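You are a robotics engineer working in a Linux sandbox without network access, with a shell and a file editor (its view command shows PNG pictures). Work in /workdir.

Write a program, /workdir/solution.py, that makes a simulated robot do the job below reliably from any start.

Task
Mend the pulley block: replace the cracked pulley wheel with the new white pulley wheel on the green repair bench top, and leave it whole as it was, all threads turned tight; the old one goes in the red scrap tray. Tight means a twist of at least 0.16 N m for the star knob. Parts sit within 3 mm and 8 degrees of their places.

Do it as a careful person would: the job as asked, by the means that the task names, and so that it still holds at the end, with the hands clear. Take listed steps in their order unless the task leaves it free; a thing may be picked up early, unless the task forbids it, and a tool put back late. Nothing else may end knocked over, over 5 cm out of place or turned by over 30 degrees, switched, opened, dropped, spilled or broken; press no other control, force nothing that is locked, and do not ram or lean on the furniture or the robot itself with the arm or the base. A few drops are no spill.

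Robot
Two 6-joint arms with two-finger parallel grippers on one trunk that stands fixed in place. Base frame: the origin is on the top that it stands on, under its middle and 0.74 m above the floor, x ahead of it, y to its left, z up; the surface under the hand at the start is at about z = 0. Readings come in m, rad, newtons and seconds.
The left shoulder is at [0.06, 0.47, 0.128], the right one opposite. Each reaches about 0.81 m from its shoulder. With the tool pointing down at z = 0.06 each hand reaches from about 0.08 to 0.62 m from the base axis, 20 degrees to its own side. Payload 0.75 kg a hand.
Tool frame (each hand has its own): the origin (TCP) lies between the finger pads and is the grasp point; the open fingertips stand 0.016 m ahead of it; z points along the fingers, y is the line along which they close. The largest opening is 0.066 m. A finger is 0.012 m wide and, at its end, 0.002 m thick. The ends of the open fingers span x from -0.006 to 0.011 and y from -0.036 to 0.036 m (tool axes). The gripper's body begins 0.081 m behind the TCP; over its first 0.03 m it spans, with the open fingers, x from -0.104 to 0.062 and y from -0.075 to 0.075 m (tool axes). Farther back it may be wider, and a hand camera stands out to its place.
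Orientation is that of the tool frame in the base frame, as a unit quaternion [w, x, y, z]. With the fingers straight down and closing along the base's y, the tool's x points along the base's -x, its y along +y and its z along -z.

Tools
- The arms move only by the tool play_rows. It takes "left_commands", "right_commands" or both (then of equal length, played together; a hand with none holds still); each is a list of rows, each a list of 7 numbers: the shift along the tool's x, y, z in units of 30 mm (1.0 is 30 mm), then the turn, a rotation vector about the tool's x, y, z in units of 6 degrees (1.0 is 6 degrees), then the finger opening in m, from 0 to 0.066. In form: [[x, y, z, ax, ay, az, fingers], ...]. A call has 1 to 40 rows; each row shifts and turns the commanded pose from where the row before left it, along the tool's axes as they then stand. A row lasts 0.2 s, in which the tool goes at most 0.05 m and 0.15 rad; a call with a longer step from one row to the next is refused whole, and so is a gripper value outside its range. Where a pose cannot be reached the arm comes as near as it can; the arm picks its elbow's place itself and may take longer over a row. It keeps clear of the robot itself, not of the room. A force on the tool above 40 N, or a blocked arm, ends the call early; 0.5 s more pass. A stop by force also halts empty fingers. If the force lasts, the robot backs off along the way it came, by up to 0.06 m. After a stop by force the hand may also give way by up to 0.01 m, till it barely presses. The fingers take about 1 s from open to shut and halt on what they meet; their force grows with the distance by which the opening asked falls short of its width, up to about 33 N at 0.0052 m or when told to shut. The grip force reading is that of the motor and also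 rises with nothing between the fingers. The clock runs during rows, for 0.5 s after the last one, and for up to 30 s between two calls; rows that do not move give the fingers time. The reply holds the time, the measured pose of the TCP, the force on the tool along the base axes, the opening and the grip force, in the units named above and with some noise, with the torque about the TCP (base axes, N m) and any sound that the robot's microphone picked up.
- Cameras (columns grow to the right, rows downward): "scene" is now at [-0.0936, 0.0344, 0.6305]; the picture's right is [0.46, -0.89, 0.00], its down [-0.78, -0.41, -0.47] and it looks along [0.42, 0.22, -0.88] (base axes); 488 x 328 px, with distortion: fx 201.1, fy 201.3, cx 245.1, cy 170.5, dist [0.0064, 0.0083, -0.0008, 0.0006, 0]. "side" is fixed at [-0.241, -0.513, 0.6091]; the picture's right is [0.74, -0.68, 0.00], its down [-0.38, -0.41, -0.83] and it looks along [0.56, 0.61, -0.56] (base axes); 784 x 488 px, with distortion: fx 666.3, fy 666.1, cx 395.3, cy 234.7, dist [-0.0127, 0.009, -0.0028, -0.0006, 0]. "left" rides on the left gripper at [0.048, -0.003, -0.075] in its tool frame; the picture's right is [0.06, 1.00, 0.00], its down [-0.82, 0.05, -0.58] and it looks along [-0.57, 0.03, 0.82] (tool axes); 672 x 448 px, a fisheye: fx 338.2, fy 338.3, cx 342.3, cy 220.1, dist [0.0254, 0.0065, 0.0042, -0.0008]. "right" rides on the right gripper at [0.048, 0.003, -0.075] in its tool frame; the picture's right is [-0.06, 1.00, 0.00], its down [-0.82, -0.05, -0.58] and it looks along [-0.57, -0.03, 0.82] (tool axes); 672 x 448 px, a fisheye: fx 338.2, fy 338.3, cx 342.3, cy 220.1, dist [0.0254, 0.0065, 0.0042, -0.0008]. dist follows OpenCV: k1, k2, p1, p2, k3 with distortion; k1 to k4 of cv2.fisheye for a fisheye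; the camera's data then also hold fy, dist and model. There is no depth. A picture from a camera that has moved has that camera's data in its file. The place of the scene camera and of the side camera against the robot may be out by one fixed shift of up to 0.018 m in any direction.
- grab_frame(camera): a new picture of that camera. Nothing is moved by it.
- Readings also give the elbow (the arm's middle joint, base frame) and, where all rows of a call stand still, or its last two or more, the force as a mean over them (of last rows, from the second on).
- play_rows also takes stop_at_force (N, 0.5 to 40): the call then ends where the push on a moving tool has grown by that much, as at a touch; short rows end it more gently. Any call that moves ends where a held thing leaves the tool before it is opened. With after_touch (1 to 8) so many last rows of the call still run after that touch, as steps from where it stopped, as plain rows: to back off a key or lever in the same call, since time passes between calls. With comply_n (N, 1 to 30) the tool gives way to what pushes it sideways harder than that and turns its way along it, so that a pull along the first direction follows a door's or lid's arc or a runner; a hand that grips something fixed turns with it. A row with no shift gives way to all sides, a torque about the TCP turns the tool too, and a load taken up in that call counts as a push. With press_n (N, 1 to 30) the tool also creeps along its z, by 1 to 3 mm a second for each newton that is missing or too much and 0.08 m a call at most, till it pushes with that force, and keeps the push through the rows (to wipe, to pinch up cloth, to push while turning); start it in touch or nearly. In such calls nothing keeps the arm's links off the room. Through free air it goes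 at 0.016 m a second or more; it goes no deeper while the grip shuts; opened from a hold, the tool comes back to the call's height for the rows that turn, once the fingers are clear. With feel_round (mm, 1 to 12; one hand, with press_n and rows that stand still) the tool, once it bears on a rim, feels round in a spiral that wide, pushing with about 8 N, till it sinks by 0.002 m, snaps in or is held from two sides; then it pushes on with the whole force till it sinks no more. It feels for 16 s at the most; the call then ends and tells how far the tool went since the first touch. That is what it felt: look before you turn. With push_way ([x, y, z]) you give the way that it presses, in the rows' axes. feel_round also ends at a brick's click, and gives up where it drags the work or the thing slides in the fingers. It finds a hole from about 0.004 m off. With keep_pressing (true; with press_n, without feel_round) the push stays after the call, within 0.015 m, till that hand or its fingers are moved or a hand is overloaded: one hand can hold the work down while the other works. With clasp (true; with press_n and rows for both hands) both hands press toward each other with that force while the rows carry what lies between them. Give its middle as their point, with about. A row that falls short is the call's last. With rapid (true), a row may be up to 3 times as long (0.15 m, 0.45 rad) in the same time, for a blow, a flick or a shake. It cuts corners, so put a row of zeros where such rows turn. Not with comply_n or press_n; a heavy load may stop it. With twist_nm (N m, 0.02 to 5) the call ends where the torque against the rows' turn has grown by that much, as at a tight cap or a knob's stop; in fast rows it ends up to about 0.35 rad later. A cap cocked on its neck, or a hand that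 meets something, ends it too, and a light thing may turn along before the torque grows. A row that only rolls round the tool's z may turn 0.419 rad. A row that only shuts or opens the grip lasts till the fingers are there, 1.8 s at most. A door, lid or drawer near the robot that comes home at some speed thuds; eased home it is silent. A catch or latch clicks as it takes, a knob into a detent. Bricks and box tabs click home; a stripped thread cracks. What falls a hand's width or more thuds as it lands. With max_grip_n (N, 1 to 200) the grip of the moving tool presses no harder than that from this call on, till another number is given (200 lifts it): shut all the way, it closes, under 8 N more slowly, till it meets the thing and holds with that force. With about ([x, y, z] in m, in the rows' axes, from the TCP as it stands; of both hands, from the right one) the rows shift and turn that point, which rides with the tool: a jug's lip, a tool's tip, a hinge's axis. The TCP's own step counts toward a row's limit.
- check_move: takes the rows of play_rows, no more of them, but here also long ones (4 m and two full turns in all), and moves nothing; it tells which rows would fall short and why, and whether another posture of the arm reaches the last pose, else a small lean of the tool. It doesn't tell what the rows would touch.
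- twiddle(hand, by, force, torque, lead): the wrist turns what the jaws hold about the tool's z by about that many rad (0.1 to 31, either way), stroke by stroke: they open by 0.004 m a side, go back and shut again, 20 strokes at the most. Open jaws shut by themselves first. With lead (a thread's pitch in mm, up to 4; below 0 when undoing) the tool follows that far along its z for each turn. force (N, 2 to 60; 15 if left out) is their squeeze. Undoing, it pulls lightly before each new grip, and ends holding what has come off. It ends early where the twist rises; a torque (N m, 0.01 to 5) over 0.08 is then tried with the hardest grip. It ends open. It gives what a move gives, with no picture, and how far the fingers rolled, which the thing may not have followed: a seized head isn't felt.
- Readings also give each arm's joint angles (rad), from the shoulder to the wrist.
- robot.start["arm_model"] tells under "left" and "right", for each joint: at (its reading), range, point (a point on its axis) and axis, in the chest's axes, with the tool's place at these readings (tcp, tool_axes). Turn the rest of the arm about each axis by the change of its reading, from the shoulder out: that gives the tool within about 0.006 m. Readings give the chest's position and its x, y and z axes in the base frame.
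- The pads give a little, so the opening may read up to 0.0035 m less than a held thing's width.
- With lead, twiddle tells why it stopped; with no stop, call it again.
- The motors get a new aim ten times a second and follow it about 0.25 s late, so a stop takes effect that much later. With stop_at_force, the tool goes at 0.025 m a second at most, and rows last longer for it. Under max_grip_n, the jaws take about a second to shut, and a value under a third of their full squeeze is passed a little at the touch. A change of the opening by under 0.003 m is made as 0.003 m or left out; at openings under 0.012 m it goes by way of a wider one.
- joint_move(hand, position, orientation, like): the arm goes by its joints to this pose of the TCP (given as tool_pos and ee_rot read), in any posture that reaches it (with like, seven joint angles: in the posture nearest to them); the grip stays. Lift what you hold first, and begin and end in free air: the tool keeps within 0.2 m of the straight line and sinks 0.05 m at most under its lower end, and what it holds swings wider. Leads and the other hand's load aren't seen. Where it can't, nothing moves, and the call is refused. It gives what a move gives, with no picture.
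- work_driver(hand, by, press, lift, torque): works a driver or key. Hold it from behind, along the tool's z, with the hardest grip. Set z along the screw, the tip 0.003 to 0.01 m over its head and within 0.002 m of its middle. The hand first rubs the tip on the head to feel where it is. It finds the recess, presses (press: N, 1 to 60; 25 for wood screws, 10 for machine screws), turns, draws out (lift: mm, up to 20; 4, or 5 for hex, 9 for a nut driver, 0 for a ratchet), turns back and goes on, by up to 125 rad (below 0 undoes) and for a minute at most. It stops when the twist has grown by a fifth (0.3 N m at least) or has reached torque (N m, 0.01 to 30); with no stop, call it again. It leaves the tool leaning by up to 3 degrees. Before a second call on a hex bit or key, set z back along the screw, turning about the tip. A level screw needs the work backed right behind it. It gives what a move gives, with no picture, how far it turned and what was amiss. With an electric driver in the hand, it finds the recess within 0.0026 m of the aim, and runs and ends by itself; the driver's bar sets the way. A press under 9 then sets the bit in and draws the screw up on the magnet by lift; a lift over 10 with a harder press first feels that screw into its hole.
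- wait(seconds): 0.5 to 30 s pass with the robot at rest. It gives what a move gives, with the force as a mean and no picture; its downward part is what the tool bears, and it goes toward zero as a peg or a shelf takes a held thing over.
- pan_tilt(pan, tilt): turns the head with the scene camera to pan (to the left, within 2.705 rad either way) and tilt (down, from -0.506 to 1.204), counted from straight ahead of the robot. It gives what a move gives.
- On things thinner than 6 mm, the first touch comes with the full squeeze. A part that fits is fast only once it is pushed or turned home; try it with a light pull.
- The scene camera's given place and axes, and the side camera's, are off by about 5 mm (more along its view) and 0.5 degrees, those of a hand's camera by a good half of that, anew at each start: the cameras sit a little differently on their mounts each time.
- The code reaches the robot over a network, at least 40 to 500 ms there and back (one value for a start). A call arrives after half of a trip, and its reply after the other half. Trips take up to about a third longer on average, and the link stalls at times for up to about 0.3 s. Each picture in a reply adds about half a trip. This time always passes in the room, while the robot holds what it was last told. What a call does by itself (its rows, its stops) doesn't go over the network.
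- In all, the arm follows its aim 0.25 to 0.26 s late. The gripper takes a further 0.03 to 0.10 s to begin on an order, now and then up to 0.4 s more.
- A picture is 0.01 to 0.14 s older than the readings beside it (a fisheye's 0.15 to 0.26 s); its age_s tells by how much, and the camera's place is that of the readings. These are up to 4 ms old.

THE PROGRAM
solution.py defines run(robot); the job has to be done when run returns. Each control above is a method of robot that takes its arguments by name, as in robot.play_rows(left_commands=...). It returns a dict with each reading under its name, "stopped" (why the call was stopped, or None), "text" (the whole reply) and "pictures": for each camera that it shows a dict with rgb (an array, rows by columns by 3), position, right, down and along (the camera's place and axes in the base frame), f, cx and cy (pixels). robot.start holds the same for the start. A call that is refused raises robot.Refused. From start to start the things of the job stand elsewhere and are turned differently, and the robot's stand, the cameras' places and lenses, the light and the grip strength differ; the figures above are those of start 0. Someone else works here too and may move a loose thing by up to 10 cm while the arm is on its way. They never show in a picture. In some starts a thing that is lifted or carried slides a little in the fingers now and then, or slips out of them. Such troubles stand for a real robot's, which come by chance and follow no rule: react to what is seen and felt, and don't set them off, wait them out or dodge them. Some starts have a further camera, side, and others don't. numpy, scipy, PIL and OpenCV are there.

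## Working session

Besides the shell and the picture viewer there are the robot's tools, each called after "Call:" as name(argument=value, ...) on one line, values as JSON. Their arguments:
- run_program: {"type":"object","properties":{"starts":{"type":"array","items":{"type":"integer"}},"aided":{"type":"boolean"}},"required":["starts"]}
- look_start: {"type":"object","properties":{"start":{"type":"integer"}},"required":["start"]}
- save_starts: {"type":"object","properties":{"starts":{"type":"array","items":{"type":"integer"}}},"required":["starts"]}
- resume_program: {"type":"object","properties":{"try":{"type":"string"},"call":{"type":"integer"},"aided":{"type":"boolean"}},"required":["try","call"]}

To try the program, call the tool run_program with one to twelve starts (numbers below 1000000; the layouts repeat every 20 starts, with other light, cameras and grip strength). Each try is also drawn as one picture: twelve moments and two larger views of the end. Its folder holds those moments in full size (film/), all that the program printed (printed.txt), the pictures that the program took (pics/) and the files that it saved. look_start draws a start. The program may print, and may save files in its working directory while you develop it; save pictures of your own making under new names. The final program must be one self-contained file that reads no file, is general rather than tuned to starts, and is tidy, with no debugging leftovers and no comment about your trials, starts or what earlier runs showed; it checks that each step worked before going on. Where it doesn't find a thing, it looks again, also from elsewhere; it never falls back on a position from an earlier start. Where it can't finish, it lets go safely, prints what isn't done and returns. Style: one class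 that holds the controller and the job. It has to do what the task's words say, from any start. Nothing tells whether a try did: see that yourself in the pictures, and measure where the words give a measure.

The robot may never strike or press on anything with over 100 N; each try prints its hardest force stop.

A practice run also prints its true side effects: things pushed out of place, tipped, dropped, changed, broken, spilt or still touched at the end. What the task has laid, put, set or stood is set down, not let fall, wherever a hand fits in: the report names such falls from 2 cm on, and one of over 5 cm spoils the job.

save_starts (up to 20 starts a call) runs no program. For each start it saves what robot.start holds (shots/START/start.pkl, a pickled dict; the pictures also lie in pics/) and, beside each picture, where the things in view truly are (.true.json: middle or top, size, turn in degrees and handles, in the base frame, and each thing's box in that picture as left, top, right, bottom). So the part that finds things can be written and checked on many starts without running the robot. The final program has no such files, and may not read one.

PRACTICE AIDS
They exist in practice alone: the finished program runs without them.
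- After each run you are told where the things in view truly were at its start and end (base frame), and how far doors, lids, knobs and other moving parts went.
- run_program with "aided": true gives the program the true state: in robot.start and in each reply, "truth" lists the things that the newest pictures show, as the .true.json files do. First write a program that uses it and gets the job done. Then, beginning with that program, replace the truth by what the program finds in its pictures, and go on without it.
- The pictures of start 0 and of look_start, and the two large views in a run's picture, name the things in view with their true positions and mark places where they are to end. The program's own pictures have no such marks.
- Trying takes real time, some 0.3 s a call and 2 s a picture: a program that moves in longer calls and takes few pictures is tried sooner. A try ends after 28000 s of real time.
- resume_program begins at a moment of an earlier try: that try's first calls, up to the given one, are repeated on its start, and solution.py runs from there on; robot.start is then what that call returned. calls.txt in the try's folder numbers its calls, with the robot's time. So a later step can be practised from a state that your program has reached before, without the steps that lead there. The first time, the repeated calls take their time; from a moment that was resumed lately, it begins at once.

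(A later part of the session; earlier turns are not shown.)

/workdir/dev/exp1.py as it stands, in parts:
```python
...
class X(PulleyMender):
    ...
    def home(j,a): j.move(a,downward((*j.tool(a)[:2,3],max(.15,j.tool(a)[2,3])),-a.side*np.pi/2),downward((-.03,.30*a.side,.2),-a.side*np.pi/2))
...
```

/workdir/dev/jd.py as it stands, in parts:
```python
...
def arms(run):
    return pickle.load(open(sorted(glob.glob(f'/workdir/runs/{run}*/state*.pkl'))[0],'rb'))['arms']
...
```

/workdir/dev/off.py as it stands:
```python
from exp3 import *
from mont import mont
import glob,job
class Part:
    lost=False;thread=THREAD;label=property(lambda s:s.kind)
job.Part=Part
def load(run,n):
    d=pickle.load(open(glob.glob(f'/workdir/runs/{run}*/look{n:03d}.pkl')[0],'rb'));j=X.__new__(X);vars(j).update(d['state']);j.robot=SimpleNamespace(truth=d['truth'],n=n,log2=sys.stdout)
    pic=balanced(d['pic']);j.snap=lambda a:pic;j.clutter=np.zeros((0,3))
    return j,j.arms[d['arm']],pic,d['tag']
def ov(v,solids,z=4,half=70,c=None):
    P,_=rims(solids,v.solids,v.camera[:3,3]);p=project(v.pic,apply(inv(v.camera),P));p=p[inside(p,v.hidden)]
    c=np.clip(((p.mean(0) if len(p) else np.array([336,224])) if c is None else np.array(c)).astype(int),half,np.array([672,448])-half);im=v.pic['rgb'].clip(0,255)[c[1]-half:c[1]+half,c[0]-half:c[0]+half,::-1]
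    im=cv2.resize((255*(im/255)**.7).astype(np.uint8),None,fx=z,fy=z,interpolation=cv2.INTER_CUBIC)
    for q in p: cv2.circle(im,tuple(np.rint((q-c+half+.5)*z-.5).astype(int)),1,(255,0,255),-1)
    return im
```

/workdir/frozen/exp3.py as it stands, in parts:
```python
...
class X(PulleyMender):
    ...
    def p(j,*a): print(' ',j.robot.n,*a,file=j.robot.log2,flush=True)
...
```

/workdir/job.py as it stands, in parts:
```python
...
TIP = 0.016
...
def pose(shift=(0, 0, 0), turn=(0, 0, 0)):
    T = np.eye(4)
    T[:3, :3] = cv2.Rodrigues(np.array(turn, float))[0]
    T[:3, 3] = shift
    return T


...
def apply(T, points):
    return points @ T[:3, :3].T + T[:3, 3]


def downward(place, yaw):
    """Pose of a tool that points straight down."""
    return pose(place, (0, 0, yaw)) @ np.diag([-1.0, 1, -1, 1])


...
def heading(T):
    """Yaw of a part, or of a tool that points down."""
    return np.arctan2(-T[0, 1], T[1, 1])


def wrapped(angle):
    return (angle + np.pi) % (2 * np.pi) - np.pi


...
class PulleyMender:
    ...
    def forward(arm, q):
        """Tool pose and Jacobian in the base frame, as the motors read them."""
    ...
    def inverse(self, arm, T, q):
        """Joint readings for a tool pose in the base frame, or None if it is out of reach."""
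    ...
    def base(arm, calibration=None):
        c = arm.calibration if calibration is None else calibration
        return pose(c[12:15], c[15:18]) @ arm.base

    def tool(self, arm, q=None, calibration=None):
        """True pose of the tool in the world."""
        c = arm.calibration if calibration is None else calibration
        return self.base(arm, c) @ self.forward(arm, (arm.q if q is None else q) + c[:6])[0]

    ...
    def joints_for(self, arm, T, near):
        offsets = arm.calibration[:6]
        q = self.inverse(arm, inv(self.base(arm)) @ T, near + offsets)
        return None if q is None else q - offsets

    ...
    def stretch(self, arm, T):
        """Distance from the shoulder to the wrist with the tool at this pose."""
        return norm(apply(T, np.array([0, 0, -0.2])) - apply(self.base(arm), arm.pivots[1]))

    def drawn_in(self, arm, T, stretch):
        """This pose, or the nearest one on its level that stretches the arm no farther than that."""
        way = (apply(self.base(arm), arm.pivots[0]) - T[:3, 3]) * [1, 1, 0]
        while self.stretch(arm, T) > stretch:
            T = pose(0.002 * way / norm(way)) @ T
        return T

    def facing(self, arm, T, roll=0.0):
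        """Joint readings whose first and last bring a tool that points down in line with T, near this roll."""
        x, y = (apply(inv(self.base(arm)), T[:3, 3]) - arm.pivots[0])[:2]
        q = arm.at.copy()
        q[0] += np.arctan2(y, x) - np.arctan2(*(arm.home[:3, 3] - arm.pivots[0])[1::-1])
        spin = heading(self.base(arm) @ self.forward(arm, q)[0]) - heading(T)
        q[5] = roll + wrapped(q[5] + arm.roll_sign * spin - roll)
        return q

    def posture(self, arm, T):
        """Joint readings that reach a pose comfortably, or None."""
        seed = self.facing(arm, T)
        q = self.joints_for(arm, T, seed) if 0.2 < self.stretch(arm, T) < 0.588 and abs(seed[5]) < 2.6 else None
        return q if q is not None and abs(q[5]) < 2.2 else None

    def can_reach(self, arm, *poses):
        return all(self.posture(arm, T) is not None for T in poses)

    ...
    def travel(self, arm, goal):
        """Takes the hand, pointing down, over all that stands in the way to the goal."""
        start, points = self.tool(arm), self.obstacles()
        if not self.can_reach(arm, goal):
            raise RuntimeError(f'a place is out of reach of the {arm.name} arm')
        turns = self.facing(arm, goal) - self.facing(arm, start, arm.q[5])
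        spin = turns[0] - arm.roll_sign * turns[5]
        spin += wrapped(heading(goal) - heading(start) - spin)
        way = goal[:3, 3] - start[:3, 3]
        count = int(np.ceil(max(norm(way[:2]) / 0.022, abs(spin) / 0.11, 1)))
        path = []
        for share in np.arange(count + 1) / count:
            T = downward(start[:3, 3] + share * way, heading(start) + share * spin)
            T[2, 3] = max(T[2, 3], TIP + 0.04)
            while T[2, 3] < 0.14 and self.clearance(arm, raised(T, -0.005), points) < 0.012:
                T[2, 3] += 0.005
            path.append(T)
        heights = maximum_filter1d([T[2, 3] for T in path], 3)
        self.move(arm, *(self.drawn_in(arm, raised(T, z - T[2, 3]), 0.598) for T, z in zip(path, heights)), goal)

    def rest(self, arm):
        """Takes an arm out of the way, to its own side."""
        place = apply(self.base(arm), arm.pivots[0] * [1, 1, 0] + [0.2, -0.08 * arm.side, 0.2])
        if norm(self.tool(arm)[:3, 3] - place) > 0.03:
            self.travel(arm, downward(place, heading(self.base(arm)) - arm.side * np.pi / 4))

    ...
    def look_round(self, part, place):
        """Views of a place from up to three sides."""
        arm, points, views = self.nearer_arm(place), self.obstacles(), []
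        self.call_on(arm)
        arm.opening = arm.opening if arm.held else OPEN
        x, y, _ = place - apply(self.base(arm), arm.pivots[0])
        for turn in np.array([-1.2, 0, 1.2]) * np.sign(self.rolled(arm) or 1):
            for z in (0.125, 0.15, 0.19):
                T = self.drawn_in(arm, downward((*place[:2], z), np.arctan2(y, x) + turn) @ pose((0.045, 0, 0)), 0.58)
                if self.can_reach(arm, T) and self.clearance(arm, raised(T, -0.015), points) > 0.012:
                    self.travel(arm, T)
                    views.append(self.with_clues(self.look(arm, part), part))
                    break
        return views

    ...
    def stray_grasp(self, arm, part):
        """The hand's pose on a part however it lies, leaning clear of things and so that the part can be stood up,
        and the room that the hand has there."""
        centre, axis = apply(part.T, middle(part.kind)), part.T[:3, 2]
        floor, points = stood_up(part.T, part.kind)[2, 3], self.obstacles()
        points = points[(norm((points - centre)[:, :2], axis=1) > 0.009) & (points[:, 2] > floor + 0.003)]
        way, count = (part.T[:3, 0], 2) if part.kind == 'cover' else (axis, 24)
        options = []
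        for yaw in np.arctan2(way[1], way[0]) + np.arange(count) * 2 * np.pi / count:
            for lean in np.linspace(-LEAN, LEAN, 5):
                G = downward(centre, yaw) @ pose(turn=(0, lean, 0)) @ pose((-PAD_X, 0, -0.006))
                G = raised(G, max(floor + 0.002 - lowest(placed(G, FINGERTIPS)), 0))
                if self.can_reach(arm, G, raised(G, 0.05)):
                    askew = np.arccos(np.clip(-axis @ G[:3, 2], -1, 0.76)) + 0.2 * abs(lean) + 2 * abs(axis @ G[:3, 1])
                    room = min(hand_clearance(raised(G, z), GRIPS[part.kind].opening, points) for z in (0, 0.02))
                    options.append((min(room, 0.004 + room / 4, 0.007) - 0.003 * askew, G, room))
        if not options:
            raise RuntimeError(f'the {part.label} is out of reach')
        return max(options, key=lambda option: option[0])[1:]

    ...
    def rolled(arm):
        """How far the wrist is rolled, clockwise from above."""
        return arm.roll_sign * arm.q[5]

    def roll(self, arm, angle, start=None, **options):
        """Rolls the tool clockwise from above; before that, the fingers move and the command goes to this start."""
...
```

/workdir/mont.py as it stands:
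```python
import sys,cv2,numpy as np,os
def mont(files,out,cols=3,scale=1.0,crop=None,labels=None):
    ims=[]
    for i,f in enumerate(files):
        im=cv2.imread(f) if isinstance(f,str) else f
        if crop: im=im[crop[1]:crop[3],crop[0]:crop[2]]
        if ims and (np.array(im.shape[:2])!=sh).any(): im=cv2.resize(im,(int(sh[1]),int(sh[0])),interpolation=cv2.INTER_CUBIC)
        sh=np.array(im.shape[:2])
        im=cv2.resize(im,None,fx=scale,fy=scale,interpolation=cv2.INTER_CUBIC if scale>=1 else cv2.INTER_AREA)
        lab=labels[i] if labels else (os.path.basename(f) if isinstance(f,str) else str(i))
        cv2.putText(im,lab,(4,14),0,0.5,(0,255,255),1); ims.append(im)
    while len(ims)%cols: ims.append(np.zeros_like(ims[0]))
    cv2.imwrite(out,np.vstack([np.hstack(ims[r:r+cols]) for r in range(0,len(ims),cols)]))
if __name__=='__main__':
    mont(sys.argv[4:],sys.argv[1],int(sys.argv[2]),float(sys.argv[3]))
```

Call:
resume_program(try="028_start99", call=139, aided=true)

```text
start 99: the program ran to its end; ended at 1032 s after 289 calls; force stops 0; side effects: none; picture: runs/029_start99/film.png
truly, at the start (base frame, m): white pulley wheel middle [0.25, 0.15, 0.037], turned -90.0 degrees; white pulley wheel middle [0.336, 0.299, 0.009], turned -7.0 degrees; cover plate middle [0.25, 0.107, 0.058], turned -90.0 degrees; thick washer middle [0.25, 0.15, 0.066], turned -90.0 degrees; thick washer middle [0.25, 0.064, 0.066], turned -90.0 degrees; star knob middle [0.25, 0.15, 0.084], turned -90.0 degrees; star knob middle [0.25, 0.064, 0.084], turned -90.0 degrees; cracked pulley wheel middle [0.25, 0.065, 0.037], turned -90.0 degrees; red scrap tray top [0.132, -0.128, 0.004], turned -80.0 degrees; pulley leaflet middle [0.554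, 0.015, 0.133], turned -84.0 degrees; tap body middle [0.318, -0.262, 0.032], turned -90.0 degrees; axle plate middle [0.25, 0.107, 0.047], turned -90.0 degrees; valve stem middle [0.23, -0.238, 0.041], turned -90.0 degrees; red scrap tray middle [0.132, -0.128, 0.016], turned -80.0 degrees; valve stem middle [0.23, -0.283, 0.041], turned -90.0 degrees; tap body middle [0.318, -0.342, 0.032], turned -90.0 degrees
truly, at the end (base frame, m): white pulley wheel middle [0.25, 0.15, 0.037], turned -90.0 degrees; white pulley wheel middle [0.336, 0.299, 0.009], turned -7.0 degrees; cover plate middle [0.25, 0.107, 0.058], turned -90.0 degrees; thick washer middle [0.128, -0.05, 0.013], turned 104.0 degrees; thick washer middle [0.219, 0.281, 0.004], turned -90.0 degrees; star knob middle [0.16, 0.231, 0.014], turned 15.0 degrees; star knob middle [0.086, 0.266, 0.014], turned -30.0 degrees; cracked pulley wheel middle [0.25, 0.064, 0.037], turned -90.0 degrees; red scrap tray top [0.132, -0.129, 0.004], turned -81.0 degrees; black gasket middle [0.23, -0.366, 0.039], turned -90.0 degrees; black gasket middle [0.23, -0.324, 0.039], turned -90.0 degrees; tap body middle [0.318, -0.342, 0.032], turned -90.0 degrees; valve stem middle [0.23, -0.283, 0.041], turned -90.0 degrees; tap body middle [0.318, -0.262, 0.032], turned -90.0 degrees; valve stem middle [0.23, -0.238, 0.041], turned -90.0 degrees; red scrap tray middle [0.132, -0.129, 0.016], turned -81.0 degrees
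truly, parts that move: yellow welcome box lid flap turns from 90 (shut) to 0 (open) degrees: 0 at the start, 0 to 0 on the way, 0 at the end
Trying again, because the washer does not come to stand on the bench.
Trying again, because a place is out of reach of the left arm.
Trying again, because a place is out of reach of the left arm.
Trying again, because a place is out of reach of the left arm.
Trying again, because a place is out of reach of the left arm.
Trying again, because a place is out of reach of the left arm.
GAVE UP that went wrong six times
```

```bash
cd /workdir && cut -c1-200 runs/029_start99/log.txt | head -90
```

```text
  139 SEARCH washer
  145 places 3 [[-117.0, -155.0, 22.0], [-177.0, 263.0, 4.0], [-218.0, 264.0, 4.0]]
  149 LYING washer views 2 overlap 0.44 middle [-111.7  -163.55   14.  ] tilt 90 az -141 low 1.4 cpu 0.0 TRUTH [([-114, -160, 14], 90), ([-25, 171, 5], 0)]
  149 stands False [0.2, 0.31]
  152 places 1 [[151.0, 420.0, 4.0], [127.0, 394.0, 34.0], [-109.0, -162.0, 4.0]]
  171 LYING washer views 3 overlap 0.57 middle [-115.92 -160.08   14.  ] tilt 90 az 2 low 1.4 cpu 0.1 TRUTH [([-114, -160, 14], 90), ([-25, 171, 5], 0)]
  171 stands False [0.31, 0.31, 0.3]
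  171 stray room -1.8
  172 drag move tcp [-116.03 -154.86   75.53] w 0.0 F [0.0, 1.2, 2.5] q6 -0.17
  173 drag move tcp [-115.93 -153.06   43.47] w 0.0 F [0.2, 0.3, 14.9] q6 -0.18
  174 drag move tcp [-125.5  -117.34   30.95] w 0.0 F [-1.0, -7.3, 0.4] q6 -0.15
  175 drag move tcp [-126.1  -117.73   70.13] w 0.0 F [-1.4, 0.9, -3.5] q6 -0.14
  175 dragged [-130.22 -121.56   14.  ]
  180 places 2 [[-117.0, -160.0, 16.0], [105.0, -368.0, 34.0]]
  184 LYING washer views 2 overlap 0.41 middle [-116.18 -163.2    12.6 ] tilt 90 az 32 low 0.0 cpu 0.1 TRUTH [([-118, -161, 14], 90), ([-25, 171, 5], 0)]
  184 stands False [0.21, 0.14]
  187 places 1 [[-110.0, -160.0, 4.0], [149.0, 418.0, 4.0], [125.0, 394.0, 34.0]]
  191 LYING washer views 2 overlap 0.41 middle [-117.76 -160.83   16.  ] tilt 90 az -141 low 3.4 cpu 0.1 TRUTH [([-118, -161, 14], 90), ([-25, 171, 5], 0)]
  191 stands False [0.2, 0.22]
  209 places 3 [[-131.0, -171.0, 4.0], [-109.0, -142.0, 28.0], [213.0, -127.0, 4.0]]
  216 LYING washer views 3 overlap 0.56 middle [-119.6  -160.83   14.  ] tilt 90 az 173 low 1.4 cpu 0.1 TRUTH [([-118, -161, 14], 90), ([-25, 171, 5], 0)]
  216 stands False [0.38, 0.27, 0.26]
  216 stray room -0.4
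  217 drag move tcp [-121.85 -155.72   74.85] w 0.0 F [-0.6, 0.7, 2.0] q6 -0.43
  218 drag move tcp [-121.68 -152.52   43.67] w 0.0 F [-1.0, 0.7, 14.4] q6 -0.43
  219 drag move tcp [-132.05 -117.49   30.64] w 0.0 F [-0.3, -6.8, 0.1] q6 -0.39
  220 drag move tcp [-132.02 -118.23   71.02] w 0.0 F [-0.9, 0.2, -3.1] q6 -0.39
  220 dragged [-126.03 -122.68   14.  ]
  225 places 2 [[-121.0, -161.0, 16.0], [106.0, -367.0, 34.0]]
  232 LYING washer views 3 overlap 0.58 middle [-122.35 -161.32   15.  ] tilt 90 az -1 low 2.4 cpu 0.1 TRUTH [([-121, -161, 14], 90), ([-25, 171, 5], 0)]
  232 stands False [0.31, 0.23, 0.26]
  232 stray room -3.0
  233 drag move tcp [-118.91 -159.45   77.09] w 0.0 F [-0.2, 1.6, 1.6] q6 1.14
  234 drag move tcp [-119.03 -157.73   43.89] w 0.0 F [-0.4, -2.1, 11.2] q6 1.14
  235 drag move tcp [-130.25 -121.08   31.76] w 0.0 F [-0.1, -7.1, 0.6] q6 1.17
  236 drag move tcp [-130.27 -120.8    73.62] w 0.0 F [1.1, 0.4, -3.8] q6 1.18
  236 dragged [-136.65 -122.6    15.  ]
  241 places 2 [[-120.0, -161.0, 16.0], [106.0, -367.0, 34.0]]
  248 LYING washer views 3 overlap 0.55 middle [-121.93 -161.24   16.  ] tilt 90 az 163 low 3.4 cpu 0.1 TRUTH [([-119, -160, 14], 90), ([-25, 171, 5], 0)]
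  248 stands False [0.19, 0.11, 0.19]
  248 stray room -2.8
  249 drag move tcp [-118.99 -158.96   75.8 ] w 0.0 F [0.0, 0.6, 2.6] q6 1.14
  250 drag move tcp [-119.05 -158.32   43.17] w 0.0 F [-2.0, -2.3, 11.0] q6 1.13
  251 drag move tcp [-129.39 -121.02   31.76] w 0.0 F [-0.7, -7.1, 0.1] q6 1.18
  252 drag move tcp [-129.76 -121.2    73.76] w 0.0 F [-0.3, -0.2, -4.0] q6 1.17
  252 dragged [-128.5  -123.74   16.  ]
  257 places 2 [[-121.0, -164.0, 10.0], [105.0, -368.0, 34.0]]
  264 LYING washer views 3 overlap 0.56 middle [-121.14 -160.54   14.  ] tilt 90 az -176 low 1.4 cpu 0.1 TRUTH [([-119, -161, 14], 90), ([-25, 171, 5], 0)]
  264 stands False [0.39, 0.18, 0.18]
  264 stray room -0.3
  265 drag move tcp [-121.58 -155.1    74.67] w 0.0 F [-0.4, 1.3, 2.9] q6 -0.16
  266 drag move tcp [-122.02 -151.49   43.76] w 0.0 F [-0.7, 2.5, 16.0] q6 -0.16
  267 drag move tcp [-133.63 -116.83   29.71] w 0.0 F [-0.1, -6.5, -0.8] q6 -0.13
  268 drag move tcp [-131.84 -116.94   72.36] w 0.0 F [0.2, 0.8, -3.1] q6 -0.13
  268 dragged [-127.56 -121.59   14.  ]
  268 SEARCH FAILED the washer does not come to stand on the bench [([-121, -160, 14], 90), ([-25, 171, 5], 0)]
  268 FREE HANDS
  270 SEARCH washer
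  275 places 2 [[-122.0, -160.0, 16.0], [106.0, -368.0, 34.0]]
  279 LYING washer views 2 overlap 0.41 middle [-122.04 -160.23   16.  ] tilt 90 az 34 low 3.4 cpu 0.1 TRUTH [([-121, -160, 14], 90), ([-25, 171, 5], 0)]
  279 stands False [0.2, 0.14]
  282 places 1 [[-116.0, -162.0, 4.0], [147.0, 416.0, 4.0], [123.0, 390.0, 34.0]]
  288 LYING washer views 3 overlap 0.56 middle [-123.28 -160.08   14.  ] tilt 90 az -160 low 1.4 cpu 0.1 TRUTH [([-121, -160, 14], 90), ([-25, 171, 5], 0)]
  288 stands False [0.5, 0.18, 0.22]
  288 stray room 0.4
  289 drag move tcp [-119.02 -157.22   75.63] w 0.0 F [-0.5, 1.0, 3.2] q6 1.14
  290 drag move tcp [-120.83 -154.34   43.18] w 0.0 F [-1.1, 0.9, 14.4] q6 1.14
  291 drag move tcp [-130.9  -118.64   30.51] w 0.0 F [0.1, -6.4, 0.5] q6 1.18
  292 drag move tcp [-130.65 -120.1    72.94] w 0.0 F [0.5, -0.5, -4.7] q6 1.18
  292 dragged [-129.92 -120.1    14.  ]
  297 places 2 [[-124.0, -159.0, 16.0], [106.0, -368.0, 34.0]]
  301 LYING washer views 2 overlap 0.43 middle [-122.9  -158.74   18.  ] tilt 90 az 34 low 5.4 cpu 0.1 TRUTH [([-122, -158, 14], 90), ([-25, 171, 5], 0)]
  301 stands False [0.18, 0.26]
  304 places 1 [[145.0, 416.0, 4.0], [-116.0, -160.0, 4.0], [123.0, 390.0, 34.0]]
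  314 LYING washer views 2 overlap 0.46 middle [-122.12 -160.49   12.6 ] tilt 90 az -149 low 0.0 cpu 0.1 TRUTH [([-122, -158, 14], 90), ([-25, 171, 5], 0)]
  314 stands False [0.25, 0.13]
  326 places 3 [[-147.0, -178.0, 4.0], [-121.0, -149.0, 28.0], [204.0, -258.0, 34.0]]
  331 LYING washer views 2 overlap 0.54 middle [-123.28 -159.74   16.  ] tilt 90 az 15 low 3.4 cpu 0.1 TRUTH [([-122, -158, 14], 90), ([-25, 171, 5], 0)]
  331 stands False [0.22, 0.3]
  331 stray room -1.3
  332 drag move tcp [-120.11 -159.1    73.83] w 0.0 F [-0.3, -0.5, 1.3] q6 1.14
  333 drag move tcp [-120.32 -156.15   43.43] w 0.0 F [-0.8, 0.0, 14.9] q6 1.15
  334 drag move tcp [-131.28 -118.8    32.46] w 0.0 F [0.1, -7.2, -0.3] q6 1.18
  335 drag move tcp [-130.85 -118.65   74.61] w 0.0 F [1.1, 0.8, -2.9] q6 1.18
  335 dragged [-137.44 -122.15   16.  ]
  340 places 2 [[-119.0, -159.0, 16.0], [105.0, -369.0, 34.0]]
  344 LYING washer views 2 overlap 0.45 middle [-120.88 -160.45   15.  ] tilt 90 az -156 low 2.4 cpu 0.1 TRUTH [([-120, -158, 14], 90), ([-25, 171, 5], 0)]
  344 stands False [0.21, 0.24]
  347 places 1 [[151.0, 418.0, 4.0], [-112.0, -158.0, 4.0], [127.0, 392.0, 34.0]]
  357 LYING washer views 2 overlap 0.44 middle [-121.44 -161.24   16.  ] tilt 90 az 18 low 3.4 cpu 0.1 TRUTH [([-120, -158, 14], 90), ([-25, 171, 5], 0)]
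```

```bash
cd /workdir && cut -c1-200 runs/029_start99/log.txt | tail -32; tail -12 runs/029_start99/texts.txt | cut -c1-200
```

```text
  376 stray room -1.0
  377 drag move tcp [-119.86 -156.69   76.17] w 0.0 F [1.1, 1.2, 2.3] q6 1.14
  378 drag move tcp [-120.15 -154.24   43.5 ] w 0.0 F [-1.1, 1.8, 10.5] q6 1.14
  379 drag move tcp [-130.56 -119.09   32.25] w 0.0 F [-0.8, -7.2, 0.3] q6 1.18
  380 drag move tcp [-130.16 -118.19   75.95] w 0.0 F [0.0, 1.2, -3.3] q6 1.17
  380 dragged [-127.9  -120.41   16.  ]
  385 places 2 [[-121.0, -163.0, 10.0], [106.0, -369.0, 34.0]]
  392 LYING washer views 3 overlap 0.56 middle [-122.04 -161.3    16.  ] tilt 90 az -18 low 3.4 cpu 0.1 TRUTH [([-119, -160, 14], 90), ([-25, 171, 5], 0)]
  392 stands False [0.36, 0.3, 0.22]
  392 stray room -3.1
  393 drag move tcp [-119.36 -158.89   77.68] w 0.0 F [0.0, 1.1, 1.9] q6 1.14
  394 drag move tcp [-119.84 -156.47   43.36] w 0.0 F [-0.4, 2.6, 13.1] q6 1.14
  395 drag move tcp [-130.33 -120.58   32.24] w 0.0 F [-0.3, -5.9, -0.3] q6 1.18
  396 drag move tcp [-130.02 -120.49   74.92] w 0.0 F [0.0, 1.4, -3.4] q6 1.18
  396 dragged [-136.15 -121.41   16.  ]
  401 places 2 [[-121.0, -160.0, 16.0], [107.0, -368.0, 34.0]]
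  405 LYING washer views 2 overlap 0.43 middle [-120.68 -161.55   15.  ] tilt 90 az -156 low 2.4 cpu 0.1 TRUTH [([-120, -159, 14], 90), ([-25, 171, 5], 0)]
  405 stands False [0.21, 0.2]
  408 places 1 [[153.0, 418.0, 4.0], [129.0, 394.0, 34.0], [-112.0, -160.0, 4.0]]
  420 SEARCH FAILED a place is out of reach of the left arm [([-120, -159, 14], 90), ([-25, 171, 5], 0)]
  420 FREE HANDS
  422 SEARCH washer
  422 SEARCH FAILED a place is out of reach of the left arm [([-120, -159, 14], 90), ([-25, 171, 5], 0)]
  422 FREE HANDS
  424 SEARCH washer
  424 SEARCH FAILED a place is out of reach of the left arm [([-120, -159, 14], 90), ([-25, 171, 5], 0)]
  424 FREE HANDS
  426 SEARCH washer
  426 SEARCH FAILED a place is out of reach of the left arm [([-120, -159, 14], 90), ([-25, 171, 5], 0)]
  426 FREE HANDS
  428 SEARCH washer
  428 SEARCH FAILED a place is out of reach of the left arm [([-120, -159, 14], 90), ([-25, 171, 5], 0)]
417 play_rows {} t=1019.1 stopped=None []
418 grab_frame {'camera': 'left'} t=None stopped=None []
419 play_rows {} t=1023.2 stopped=None []
420 grab_frame {'camera': 'left'} t=None stopped=None []
421 play_rows {} t=1024.8 stopped=None []
422 play_rows {} t=1025.8 stopped=None []
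423 play_rows {} t=1027.0 stopped=None []
424 play_rows {} t=1028.0 stopped=None []
425 play_rows {} t=1029.1 stopped=None []
426 play_rows {} t=1030.1 stopped=None []
427 play_rows {} t=1031.2 stopped=None []
428 play_rows {} t=1032.2 stopped=None []
```

```bash
cd /workdir/dev && cat > t_tr.py <<'E'
from off import *
j,a,pic,tag=load('029_start99',420)
vars(j).update({k:v for k,v in pickle.load(open('/workdir/runs/028_start99/state122.pkl','rb')).items() if k in('spots','clutter')})
print(tag,a.name,a.q,j.tool(a)[:3,3]*1e3,heading(j.tool(a)),a.limits.T, apply(j.base(a),a.pivots[0]))
def reach(arm,T,near):
    q=j.joints_for(arm,T,near);print(T[:3,3]*1e3,round(j.stretch(arm,T),3),q)
    if q is None: raise RuntimeError('reach')
    return q
j.reach=reach;j.play=lambda *a,**k:None;j.force=lambda a:10
part=next(p for p in j.parts.values() if p.lost)
try: j.look_round(part,np.array([.129,.394,.034]))
except RuntimeError as e: print(e)
try: j.rest(a)
except RuntimeError as e: print(e)
E
python t_tr.py | cut -c1-200 | awk 'NR<4 || /None|reach/ || NR%4==0' | head -70
```

```text
snap:look:look_round:find left [-0.25 -0.14  2.07  0.01  1.17 -1.29] [107.92 433.79 126.78] -1.097403347525825 [[-3.05 -1.82  0.03 -3.05 -1.83 -3.05]
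 [ 3.05  1.22  3.11  3.05  2.2   3.05]] [-0.18  0.36  0.08]
[107.92 433.79 126.78] 0.358 [-0.25 -0.13  2.07  0.02  1.17 -1.29]
[108.44 434.03 126.78] 0.358 [-0.25 -0.13  2.07  0.02  1.17 -1.29]
[103.62 425.71 126.62] 0.352 [-0.23 -0.15  2.09  0.02  1.17 -1.05]
[ 95.01 409.54 125.97] 0.343 [-0.18 -0.19  2.13  0.02  1.16 -0.56]
[ 86.39 393.38 125.32] 0.333 [-0.13 -0.23  2.17  0.02  1.16 -0.07]
[108.34 430.01 126.78] 0.357 [-0.24 -0.14  2.07  0.02  1.17 -1.17]
[110.01 414.88 126.46] 0.356 [-0.19 -0.14  2.08  0.02  1.17 -0.68]
[111.69 399.75 126.14] 0.355 [-0.14 -0.14  2.08  0.02  1.17 -0.19]
[113.36 384.63 125.81] 0.355 [-0.09 -0.14  2.08  0.02  1.16  0.29]
[115.03 369.5  125.49] 0.356 [-0.03 -0.14  2.08  0.02  1.16  0.78]
[116.71 354.38 125.16] 0.357 [ 0.02 -0.13  2.07  0.02  1.16  1.27]
[ 97.85 416.6  143.39] 0.356 [-0.2  -0.2   2.08  0.02  1.22 -1.21]
[ 57.58 347.86 176.6 ] 0.344 [ 0.05 -0.38  2.13  0.02  1.36 -0.82]
[ 17.31 279.11 201.51] 0.347 [ 0.39 -0.47  2.12  0.02  1.46 -0.35]
```

```bash
cd /workdir/dev && sed -i 's/np.array(\[.129,.394,.034\])/part.T[:3,3]/' t_tr.py && python t_tr.py | cut -c1-200 | head -60
```

```text
snap:look:look_round:find left [-0.25 -0.14  2.07  0.01  1.17 -1.29] [107.92 433.79 126.78] -1.097403347525825 [[-3.05 -1.82  0.03 -3.05 -1.83 -3.05]
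 [ 3.05  1.22  3.11  3.05  2.2   3.05]] [-0.18  0.36  0.08]
[107.92 433.79 126.78] 0.358 [-0.25 -0.13  2.07  0.02  1.17 -1.29]
[103.85 425.42 126.78] 0.353 [-0.23 -0.15  2.09  0.02  1.17 -1.37]
[ 99.78 417.05 126.76] 0.348 [-0.2  -0.17  2.11  0.02  1.17 -1.46]
[ 95.71 408.69 126.73] 0.343 [-0.18 -0.19  2.13  0.02  1.17 -1.54]
[ 91.64 400.32 126.7 ] 0.339 [-0.15 -0.21  2.15  0.02  1.16 -1.62]
[ 87.57 391.95 126.67] 0.335 [-0.12 -0.22  2.16  0.02  1.17 -1.7 ]
[ 83.5  383.58 126.64] 0.331 [-0.09 -0.24  2.18  0.02  1.17 -1.78]
[ 79.43 375.22 126.61] 0.327 [-0.06 -0.26  2.19  0.02  1.17 -1.86]
[ 75.36 366.85 126.58] 0.324 [-0.03 -0.27  2.21  0.02  1.17 -1.94]
[ 71.29 358.48 126.55] 0.32 [ 0.01 -0.28  2.22  0.02  1.17 -2.02]
[ 67.22 350.12 126.52] 0.317 [ 0.04 -0.3   2.23  0.02  1.17 -2.09]
[ 63.15 341.75 126.49] 0.315 [ 0.07 -0.31  2.24  0.02  1.17 -2.17]
[ 59.08 333.38 126.46] 0.312 [ 0.11 -0.32  2.25  0.02  1.17 -2.24]
[ 55.   325.01 126.43] 0.31 [ 0.15 -0.33  2.26  0.02  1.17 -2.31]
[ 50.93 316.65 126.4 ] 0.308 [ 0.18 -0.34  2.27  0.02  1.17 -2.38]
[ 46.86 308.28 126.37] 0.306 [ 0.22 -0.35  2.27  0.02  1.18 -2.45]
[ 42.79 299.91 126.35] 0.305 [ 0.26 -0.35  2.28  0.02  1.18 -2.52]
[ 38.72 291.55 126.32] 0.303 [ 0.3  -0.36  2.29  0.02  1.18 -2.59]
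[ 34.65 283.18 126.29] 0.303 [ 0.34 -0.36  2.29  0.02  1.18 -2.66]
[ 30.58 274.81 126.26] 0.302 [ 0.38 -0.37  2.29  0.02  1.18 -2.73]
[ 26.51 266.44 126.23] 0.302 [ 0.42 -0.37  2.29  0.02  1.18 -2.8 ]
[ 22.44 258.08 126.2 ] 0.302 [ 0.46 -0.37  2.29  0.02  1.18 -2.87]
[ 18.37 249.71 126.17] 0.302 [ 0.5  -0.37  2.29  0.02  1.18 -2.94]
[ 14.3  241.34 126.14] 0.302 None
reach
[107.92 433.79 135.09] 0.362 [-0.25 -0.14  2.05  0.02  1.2  -1.29]
[ 97.85 416.6  143.39] 0.356 [-0.2  -0.2   2.08  0.02  1.22 -1.21]
[ 87.79 399.42 151.69] 0.351 [-0.15 -0.25  2.1   0.02  1.25 -1.12]
[ 77.72 382.23 160.  ] 0.347 [-0.09 -0.3   2.11  0.02  1.29 -1.03]
[ 67.65 365.04 168.3 ] 0.345 [-0.02 -0.34  2.12  0.02  1.32 -0.93]
[ 57.58 347.86 176.6 ] 0.344 [ 0.05 -0.38  2.13  0.02  1.36 -0.82]
[ 47.51 330.67 184.91] 0.344 [ 0.13 -0.41  2.13  0.02  1.39 -0.71]
[ 37.45 313.48 193.21] 0.346 [ 0.21 -0.44  2.12  0.02  1.43 -0.6 ]
[ 27.38 296.3  201.51] 0.349 [ 0.3  -0.46  2.11  0.02  1.46 -0.48]
[ 17.31 279.11 201.51] 0.347 [ 0.39 -0.47  2.12  0.02  1.46 -0.35]
[ 17.31 279.11 201.51] 0.347 [ 0.39 -0.47  2.12  0.02  1.46 -0.35]
```

```bash
cd /workdir && python - <<'E'
s=open('job.py').read()
old=s[s.index("        turns = self.facing(arm, goal) - self.facing(arm, start, arm.q[5])"):s.index("            T[2, 3] = max(T[2, 3], TIP + 0.04)")]
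new='''        first = self.facing(arm, start, arm.q[5])
        swing, *_, roll = self.facing(arm, goal) - first
        spin = -arm.roll_sign * roll + wrapped(heading(goal) - heading(start) - swing + arm.roll_sign * roll)
        way = goal[:3, 3] - start[:3, 3]
        count = int(np.ceil(max(norm(way[:2]) / 0.022, abs(swing + spin) / 0.11, 1)))
        path = []
        for share in np.arange(count + 1) / count:
            T = pose(start[:3, 3] + share * way)
            T = downward(T[:3, 3], heading(start) + self.facing(arm, T)[0] - first[0] + share * spin)
'''
s=s.replace(old,new)
s=s.replace("""                    options.append((min(room, 0.004 + room / 4, 0.007) - 0.003 * askew, G, room))
""","""                    options.append(((room > 0.002) + min(room, 0.004 + room / 4, 0.007) - 0.003 * askew, G, room))
""")
open('job.py','w').write(s)
E
awk 'length>120' job.py; cp job.py frozen/; cd dev; python t_tr.py | cut -c1-200 | awk 'NR>2 && (/None|reach/ || NR%5==0)' | head -30
```

```text
[ 99.78 417.05 126.76] 0.348 [-0.2  -0.17  2.11  0.02  1.17 -1.45]
[ 83.5  383.58 126.64] 0.331 [-0.09 -0.24  2.18  0.02  1.17 -1.78]
[ 73.32 362.67 126.56] 0.322 [-0.01 -0.28  2.21  0.02  1.17 -1.98]
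[ 63.15 341.75 126.49] 0.315 [ 0.07 -0.31  2.24  0.02  1.17 -2.18]
[ 52.97 320.83 126.42] 0.309 [ 0.17 -0.34  2.26  0.02  1.17 -2.38]
[ 42.79 299.91 126.35] 0.305 [ 0.26 -0.35  2.28  0.02  1.18 -2.59]
[ 32.62 278.99 126.27] 0.302 [ 0.36 -0.37  2.29  0.02  1.18 -2.79]
[ 22.44 258.08 126.2 ] 0.302 [ 0.46 -0.37  2.29  0.02  1.18 -2.99]
[ 20.4  253.89 126.18] 0.302 None
reach
[ 87.79 399.42 151.69] 0.351 [-0.15 -0.25  2.1   0.02  1.25 -1.08]
[ 37.45 313.48 193.21] 0.346 [ 0.21 -0.44  2.12  0.02  1.43 -0.56]
```

```bash
cd /workdir/dev && cat >> t_tr.py <<'E'
def tr(arm,goal):
    s=j.tool(arm);print('start',j.facing(arm,s,arm.q[5]),arm.q,'goal',j.facing(arm,goal),j.posture(arm,goal),heading(s),heading(goal),arm.roll_sign,arm.at)
j.travel=tr;j.look=lambda *a:1/0
try: j.look_round(part,part.T[:3,3])
except ZeroDivisionError: pass
E
python t_tr.py | tail -2
```

```text
[ 17.31 279.11 201.51] 0.347 [ 0.39 -0.47  2.12  0.02  1.46 -0.35]
start [ 1.1   0.01  1.55 -0.    1.6   0.02] [-0.25 -0.14  2.07  0.01  1.17 -1.29] goal [-0.62  0.01  1.55 -0.    1.6  -2.08] [1.47 0.31 1.5  0.01 1.3  0.05] -1.097403347525825 -1.4764522757398932 -1.0 [ 0.42  0.01  1.55 -0.    1.6   0.42]
```

```bash
cd /workdir && grep -n -A14 "def posture" dev/job_v7.py; grep -n -A16 "def travel" dev/job_v7.py; cd dev; python - <<'E'
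from off import *
j,a,pic,tag=load('029_start99',420)
for a in j.arms.values(): print(a.name,a.axes[0],a.at,a.home[:3,3]-a.pivots[0],a.roll_sign)
E
```

```text
991:    def posture(self, arm, T):
992-        """Joint readings that reach a pose comfortably, or None."""
993-        if self.stretch(arm, T) > 0.588:
994-            return None
995-        x, y = (apply(inv(self.base(arm)), T[:3, 3]) - arm.pivots[0])[:2]
996-        seed = arm.at.copy()
997-        seed[0] += np.arctan2(y, x) - np.arctan2(*(arm.home[:3, 3] - arm.pivots[0])[1::-1])
998-        spin = heading(self.base(arm) @ self.forward(arm, seed)[0]) - heading(T)
999-        seed[5] = (seed[5] + arm.roll_sign * spin + np.pi) % (2 * np.pi) - np.pi
1000-        q = self.joints_for(arm, T, seed)
1001-        return q if q is not None and abs(q[5]) < 2.2 else None
1002-
1003-    def clearance(self, arm, T, points):
1004-        if not arm.held:
1005-            return hand_clearance(T, arm.opening, points)
1009:    def travel(self, arm, goal):
1010-        """Takes the hand, pointing down, over all that stands in the way to the goal."""
1011-        start, q, points = self.tool(arm), self.posture(arm, goal), self.obstacles()
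1012-        if q is None:
1013-            raise RuntimeError(f'a place is out of reach of the {arm.name} arm')
1014-        spin = q[0] - arm.q[0] - arm.roll_sign * (q[5] - arm.q[5])
1015-        spin += (heading(goal) - heading(start) - spin + np.pi) % (2 * np.pi) - np.pi
1016-        way = goal[:3, 3] - start[:3, 3]
1017-        count = int(np.ceil(max(norm(way[:2]) / 0.022, abs(spin) / 0.11, 1)))
1018-        path = []
1019-        for share in np.arange(count + 1) / count:
1020-            T = downward(start[:3, 3] + share * way, heading(start) + share * spin)
1021-            T[2, 3] = max(T[2, 3], TIP + 0.04)
1022-            while T[2, 3] < 0.14 and self.clearance(arm, raised(T, -0.005), points) < 0.012:
1023-                T[2, 3] += 0.005
1024-            path.append(T)
1025-        heights = maximum_filter1d([T[2, 3] for T in path], 3)
left [ 0.  0. -1.] [ 0.42  0.01  1.55 -0.    1.6   0.42] [ 0.33 -0.15  0.15] -1.0
right [0. 0. 1.] [ 0.96  0.62  0.65 -0.    1.9   0.96] [0.29 0.41 0.15] 1.0
```

```bash
cd /workdir && python - <<'E'
s=open('job.py').read()
old=s[s.index("    def facing(self, arm, T, roll=0.0):"):s.index("        spin = heading(self.base(arm) @ self.forward(arm, q)[0]) - heading(T)")]
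new='''    def bearing(self, arm, T):
        """The direction in which a pose lies from an arm's foot, in the base frame."""
        x, y, _ = apply(inv(self.base(arm)), T[:3, 3]) - arm.pivots[0]
        return np.arctan2(y, x)

    def facing(self, arm, T, roll=0.0):
        """Joint readings whose first and last bring a tool that points down in line with T, near this roll."""
        q = arm.at.copy()
        q[0] += arm.axes[0, 2] * (self.bearing(arm, T) - self.bearing(arm, self.base(arm) @ arm.home))
'''
s=s.replace(old,new)
old=s[s.index("        first = self.facing(arm, start, arm.q[5])"):s.index("            T[2, 3] = max(T[2, 3], TIP + 0.04)")]
new='''        swing = self.bearing(arm, goal) - self.bearing(arm, start)
        spin = arm.roll_sign * (self.facing(arm, start, arm.q[5])[5] - self.facing(arm, goal)[5])
        way = goal[:3, 3] - start[:3, 3]
        count = int(np.ceil(max(norm(way[:2]) / 0.022, abs(swing + spin) / 0.11, 1)))
        path = []
        for share in np.arange(count + 1) / count:
            T = pose(start[:3, 3] + share * way)
            T = downward(T[:3, 3], heading(start) + self.bearing(arm, T) - self.bearing(arm, start) + share * spin)
'''
s=s.replace(old,new)
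s=s.replace('''        x, y, _ = place - apply(self.base(arm), arm.pivots[0])
        for turn in np.array([-1.2, 0, 1.2]) * np.sign(self.rolled(arm) or 1):
            for z in (0.125, 0.15, 0.19):
                T = self.drawn_in(arm, downward((*place[:2], z), np.arctan2(y, x) + turn) @ pose((0.045, 0, 0)), 0.58)
''','''        for yaw in self.bearing(arm, pose(place)) + np.array([-1.2, 0, 1.2]) * np.sign(self.rolled(arm) or 1):
            for z in (0.125, 0.15, 0.19):
                T = self.drawn_in(arm, downward((*place[:2], z), yaw) @ pose((0.045, 0, 0)), 0.58)
''')
open('job.py','w').write(s)
E
awk 'length>120' job.py; cp job.py frozen/; cd dev; python t_tr.py | cut -c1-200 | awk 'NR>2 && (/None|reach|start/ || NR%8==0)' | head -30
cat > t_tr2.py <<'E'
"""random travels between reachable poses, level and leaned: how many fail"""
from off import *
rng=np.random.default_rng(0)
for run,n,st in (('029_start99',420,'028_start99/state122'),('028_start93',523,'028_start93/state509')):
    j,a,pic,tag=load(run,n)
    vars(j).update({k:v for k,v in pickle.load(open(f'/workdir/runs/{st}.pkl','rb')).items() if k in('spots','clutter')})
    def play(arm,commands,*k,**o):
        q=arm.q
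        for C in commands: q=j.inverse(arm,C,q);assert q is not None
        arm.q=q
    j.play=play;j.force=lambda a:10;j.leads=lambda a,T:np.zeros((2,6))
    for a in j.arms.values():
        bad=0;N=0;worst=0
        while N<120:
            sp=j.spots[rng.integers(len(j.spots))]
            G=downward((*sp[:2],rng.uniform(0.06,0.19)),rng.uniform(-3.14,3.14))@pose(turn=(*(rng.uniform(-.45,.45,2)*(rng.random()<.4)),0))
            if not j.can_reach(a,G) or norm((G[:3,3]-apply(j.base(a),a.pivots[0]))[:2])<0.14: continue
            N+=1;s=j.tool(a);q0=a.q
            try: j.travel(a,G);worst=max(worst,abs(a.q-j.posture(a,G)).max())
            except (RuntimeError,AssertionError) as e: bad+=1;print(a.name,s[:3,3]*1e3,q0,'->',G[:3,3]*1e3,j.posture(a,G));j.rest(a)
        print(run,a.name,'failed',bad,'of',N,'worst posture diff',round(worst,2))
E
time python t_tr2.py
```

```text
[ 70.13 334.8  126.52] 0.321 [ 0.1  -0.28  2.22  0.02  1.17 -1.28]
[  9.65 176.43 125.99] 0.331 [ 0.76 -0.24  2.18  0.01  1.16 -1.26]
[-50.83  18.05 125.46] 0.416 [ 1.2   0.08  1.82  0.01  1.2  -1.24]
[107.92 433.79 126.78] 0.358 [-0.25 -0.13  2.07  0.02  1.17 -1.29]
[ 31.35 276.72 126.3 ] 0.302 [ 0.37 -0.37  2.29  0.02  1.18 -0.87]
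[-45.23 119.66 125.75] 0.34 [ 1.05 -0.2   2.14  0.01  1.16 -0.45]
[-121.8   -37.4   125.21] 0.448 [ 1.41  0.2   1.67  0.01  1.24 -0.04]
[ 66.85 356.15 138.07] 0.324 [ 0.01 -0.31  2.2   0.02  1.21 -0.91]
[-15.3  200.88 156.13] 0.324 [ 0.76 -0.39  2.21  0.02  1.29 -0.16]
[-97.44  45.6  174.2 ] 0.408 [ 1.3  -0.09  1.86  0.01  1.34  0.6 ]
[-179.59 -109.67  190.  ] 0.538 [1.56 0.4  1.15 0.02 1.56 1.35]
[ 47.51 330.67 184.91] 0.344 [ 0.13 -0.41  2.13  0.02  1.39 -0.67]
start [-0.26  0.01  1.55 -0.    1.6  -1.34] [-0.25 -0.14  2.07  0.01  1.17 -1.29] goal [ 1.38  0.01  1.55 -0.    1.6  -1.28] [ 1.38  0.41  1.34  0.01  1.35 -1.22] -1.097403347525825 -2.663978253302600
left [-270.    114.    105.74] [ 1.65 -0.02  2.1   0.36  1.36  1.16] -> [-222.    546.    117.08] [-2.06 -0.7   2.58  0.31  1.01  0.99]
029_start99 left failed 1 of 120 worst posture diff 0.0
029_start99 right failed 0 of 120 worst posture diff 0.0
028_start93 left failed 0 of 120 worst posture diff 0.0
right [-270.   -546.    130.64] [-2.61 -0.42  2.41  0.25  1.51 -2.07] -> [-42.    30.   143.71] [ 1.26  0.39  1.33  0.02  1.32 -0.47]
028_start93 right failed 1 of 120 worst posture diff 0.0
real	0m26.734s
user	0m26.892s
sys	0m0.032s
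```

Call:
resume_program(try="028_start99", call=139, aided=true)

```text
start 99: the program ran to its end; ended at 768 s after 193 calls; force stops 0; side effects: none; picture: runs/030_start99/film.png
truly, at the start (base frame, m): white pulley wheel middle [0.25, 0.15, 0.037], turned -90.0 degrees; white pulley wheel middle [0.336, 0.299, 0.009], turned -7.0 degrees; cover plate middle [0.25, 0.107, 0.058], turned -90.0 degrees; thick washer middle [0.25, 0.15, 0.066], turned -90.0 degrees; thick washer middle [0.25, 0.064, 0.066], turned -90.0 degrees; star knob middle [0.25, 0.15, 0.084], turned -90.0 degrees; star knob middle [0.25, 0.064, 0.084], turned -90.0 degrees; cracked pulley wheel middle [0.25, 0.065, 0.037], turned -90.0 degrees; red scrap tray top [0.132, -0.128, 0.004], turned -80.0 degrees; pulley leaflet middle [0.554, 0.015, 0.133], turned -84.0 degrees; tap body middle [0.318, -0.262, 0.032], turned -90.0 degrees; axle plate middle [0.25, 0.107, 0.047], turned -90.0 degrees; valve stem middle [0.23, -0.238, 0.041], turned -90.0 degrees; red scrap tray middle [0.132, -0.128, 0.016], turned -80.0 degrees; valve stem middle [0.23, -0.283, 0.041], turned -90.0 degrees; tap body middle [0.318, -0.342, 0.032], turned -90.0 degrees
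truly, at the end (base frame, m): 
Trying again, because the washer slipped out of the fingers.
Trying again, because the washer slipped out of the fingers.
Trying again, because the washer slipped out of the fingers.
Trying again, because the washer slipped out of the fingers.
```

```bash
cd /workdir && cut -c1-200 runs/030_start99/log.txt | head -60
```

```text
  139 SEARCH washer
  145 places 3 [[-117.0, -159.0, 16.0], [-177.0, 263.0, 4.0], [-210.0, 264.0, 4.0]]
  151 LYING washer views 3 overlap 0.51 middle [-114.7  -160.55   16.  ] tilt 90 az -125 low 3.4 cpu 0.1 TRUTH [([-114, -160, 14], 90), ([-25, 171, 5], 0)]
  151 stands False [0.24, 0.22, 0.36]
  151 stray room -1.8
  152 drag move tcp [-110.17 -158.47   70.36] w 0.0 F [0.2, -3.1, 1.3] q6 1.75
  153 drag move tcp [-111.2  -161.83   42.75] w 0.0 F [-0.3, -0.7, 9.6] q6 1.75
  154 drag move tcp [-121.36 -120.62   30.55] w 0.0 F [2.0, -8.6, -1.8] q6 1.76
  155 drag move tcp [-120.85 -121.89   76.25] w 0.0 F [1.1, -2.7, -2.1] q6 1.77
  155 dragged [-122.78 -118.68   16.  ]
  161 places 3 [[-114.0, -163.0, 16.0], [105.0, -369.0, 34.0]]
  168 LYING washer views 3 overlap 0.42 middle [-113.58 -164.34   20.  ] tilt 90 az -1 low 7.4 cpu 0.1 TRUTH [([-111, -163, 14], 90)]
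  168 stands False [0.31, 0.23, 0.29]
  171 places 1 [[145.0, 420.0, 4.0], [123.0, 394.0, 34.0], [-105.0, -164.0, 4.0]]
  190 LYING washer views 3 overlap 0.41 middle [-114.08 -161.92   22.  ] tilt 90 az -172 low 9.4 cpu 0.1 TRUTH [([-111, -163, 14], 90), ([-25, 171, 5], 0)]
  190 stands False [0.32, 0.37, 0.39]
  197 places 3 [[-127.0, -177.0, 4.0], [-107.0, -151.0, 22.0], [202.0, -256.0, 34.0]]
  204 LYING washer views 3 overlap 0.35 middle [-115.24 -161.92   22.  ] tilt 90 az -169 low 9.4 cpu 0.1 TRUTH [([-111, -163, 14], 90), ([-25, 171, 5], 0)]
  204 stands False [0.32, 0.25, 0.34]
  211 LYING washer views 3 overlap 0.52 middle [-110.4 -164.1   16. ] tilt 90 az 50 low 3.4 cpu 0.1 TRUTH [([-111, -163, 14], 90), ([-25, 171, 5], 0)]
  211 stands False [0.34, 0.2, 0.22]
  211 stray room -9.2
  212 drag move tcp [-114.36 -163.72   77.63] w 0.0 F [0.3, -0.6, 2.3] q6 -1.91
  213 drag move tcp [-114.16 -164.86   42.74] w 0.0 F [0.1, -2.3, 9.5] q6 -1.91
  214 drag move tcp [-113.51 -123.53   32.2 ] w 0.0 F [0.1, -8.4, -2.1] q6 -1.92
  215 drag move tcp [-113.7  -124.31   77.16] w 0.0 F [1.1, -6.4, -1.5] q6 -1.92
  215 dragged [-112.92 -127.14   16.  ]
  221 places 3 [[-113.0, -149.0, 22.0]]
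  221 LYING washer views 3 overlap 0.58 middle [-112.92 -152.97   16.  ] tilt 90 az 179 low 3.4 cpu 0.1 TRUTH [([-111, -150, 14], 90), ([-25, 171, 5], 0)]
  221 stands False [0.22, 0.18, 0.33]
  221 stray room 1.4
  222 drag move tcp [-109.13 -151.75   76.25] w 0.0 F [-0.6, -0.2, 2.1] q6 1.74
  223 drag move tcp [-109.13 -153.9    42.62] w 0.0 F [0.0, -3.0, 8.0] q6 1.74
  224 drag move tcp [-119.26 -113.92   32.72] w 0.0 F [1.9, -8.9, -1.5] q6 1.75
  225 drag move tcp [-120.2  -112.85   76.28] w 0.0 F [0.2, -0.9, -4.3] q6 1.75
  225 dragged [-119.32 -114.42   16.  ]
  231 places 3 [[-112.0, -140.0, 22.0]]
  231 LYING washer views 3 overlap 0.52 middle [-111.96 -143.93   17.  ] tilt 90 az 6 low 4.4 cpu 0.1 TRUTH [([-110, -141, 14], 90), ([-25, 171, 5], 0)]
  231 stands False [0.19, 0.17, 0.35]
  231 stray room 13.6
  238 LOST washer [-115.86 -144.54   61.98] None
  238 picked stray, lean 17 tcp [-112.34 -145.46   69.53] w 0.0076 F [-0.2, -0.7, -3.5] q6 0.0
  238 SEARCH FAILED the washer slipped out of the fingers [([-111, -139, 59], 90), ([-25, 171, 5], 0)]
  238 FREE HANDS
  240 SEARCH washer
  246 places 3 [[116.0, -395.0, 22.0], [-112.0, -139.0, 22.0]]
  249 LYING washer views 3 overlap 0.52 middle [-112.18 -140.52   12.6 ] tilt 90 az 9 low 0.0 cpu 0.1 TRUTH [([-111, -139, 14], 90), ([-25, 171, 5], 0)]
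  249 stands False [0.26, 0.13, 0.29]
  250 stray room 10.8
  256 LOST washer [-116.28 -141.03   56.16] None
  256 picked stray, lean 0 tcp [-112.28 -143.51   62.42] w 0.0078 F [-0.1, -1.9, -3.3] q6 0.06
  256 SEARCH FAILED the washer slipped out of the fingers [([-111, -141, 56], 90), ([-25, 171, 5], 0)]
  256 FREE HANDS
  258 SEARCH washer
  264 places 3 [[112.0, -393.0, 28.0], [-113.0, -141.0, 22.0]]
  267 LYING washer views 3 overlap 0.50 middle [-112.6  -141.78   16.  ] tilt 90 az -172 low 3.4 cpu 0.1 TRUTH [([-111, -141, 14], 90), ([-25, 171, 5], 0)]
  267 stands False [0.25, 0.13, 0.27]
  268 stray room 13.7
  275 LOST washer [-108.16 -140.53   60.6 ] None
  275 picked stray, lean 17 tcp [-112.32 -142.83   69.09] w 0.0076 F [-0.5, -0.8, -3.9] q6 0.07
```

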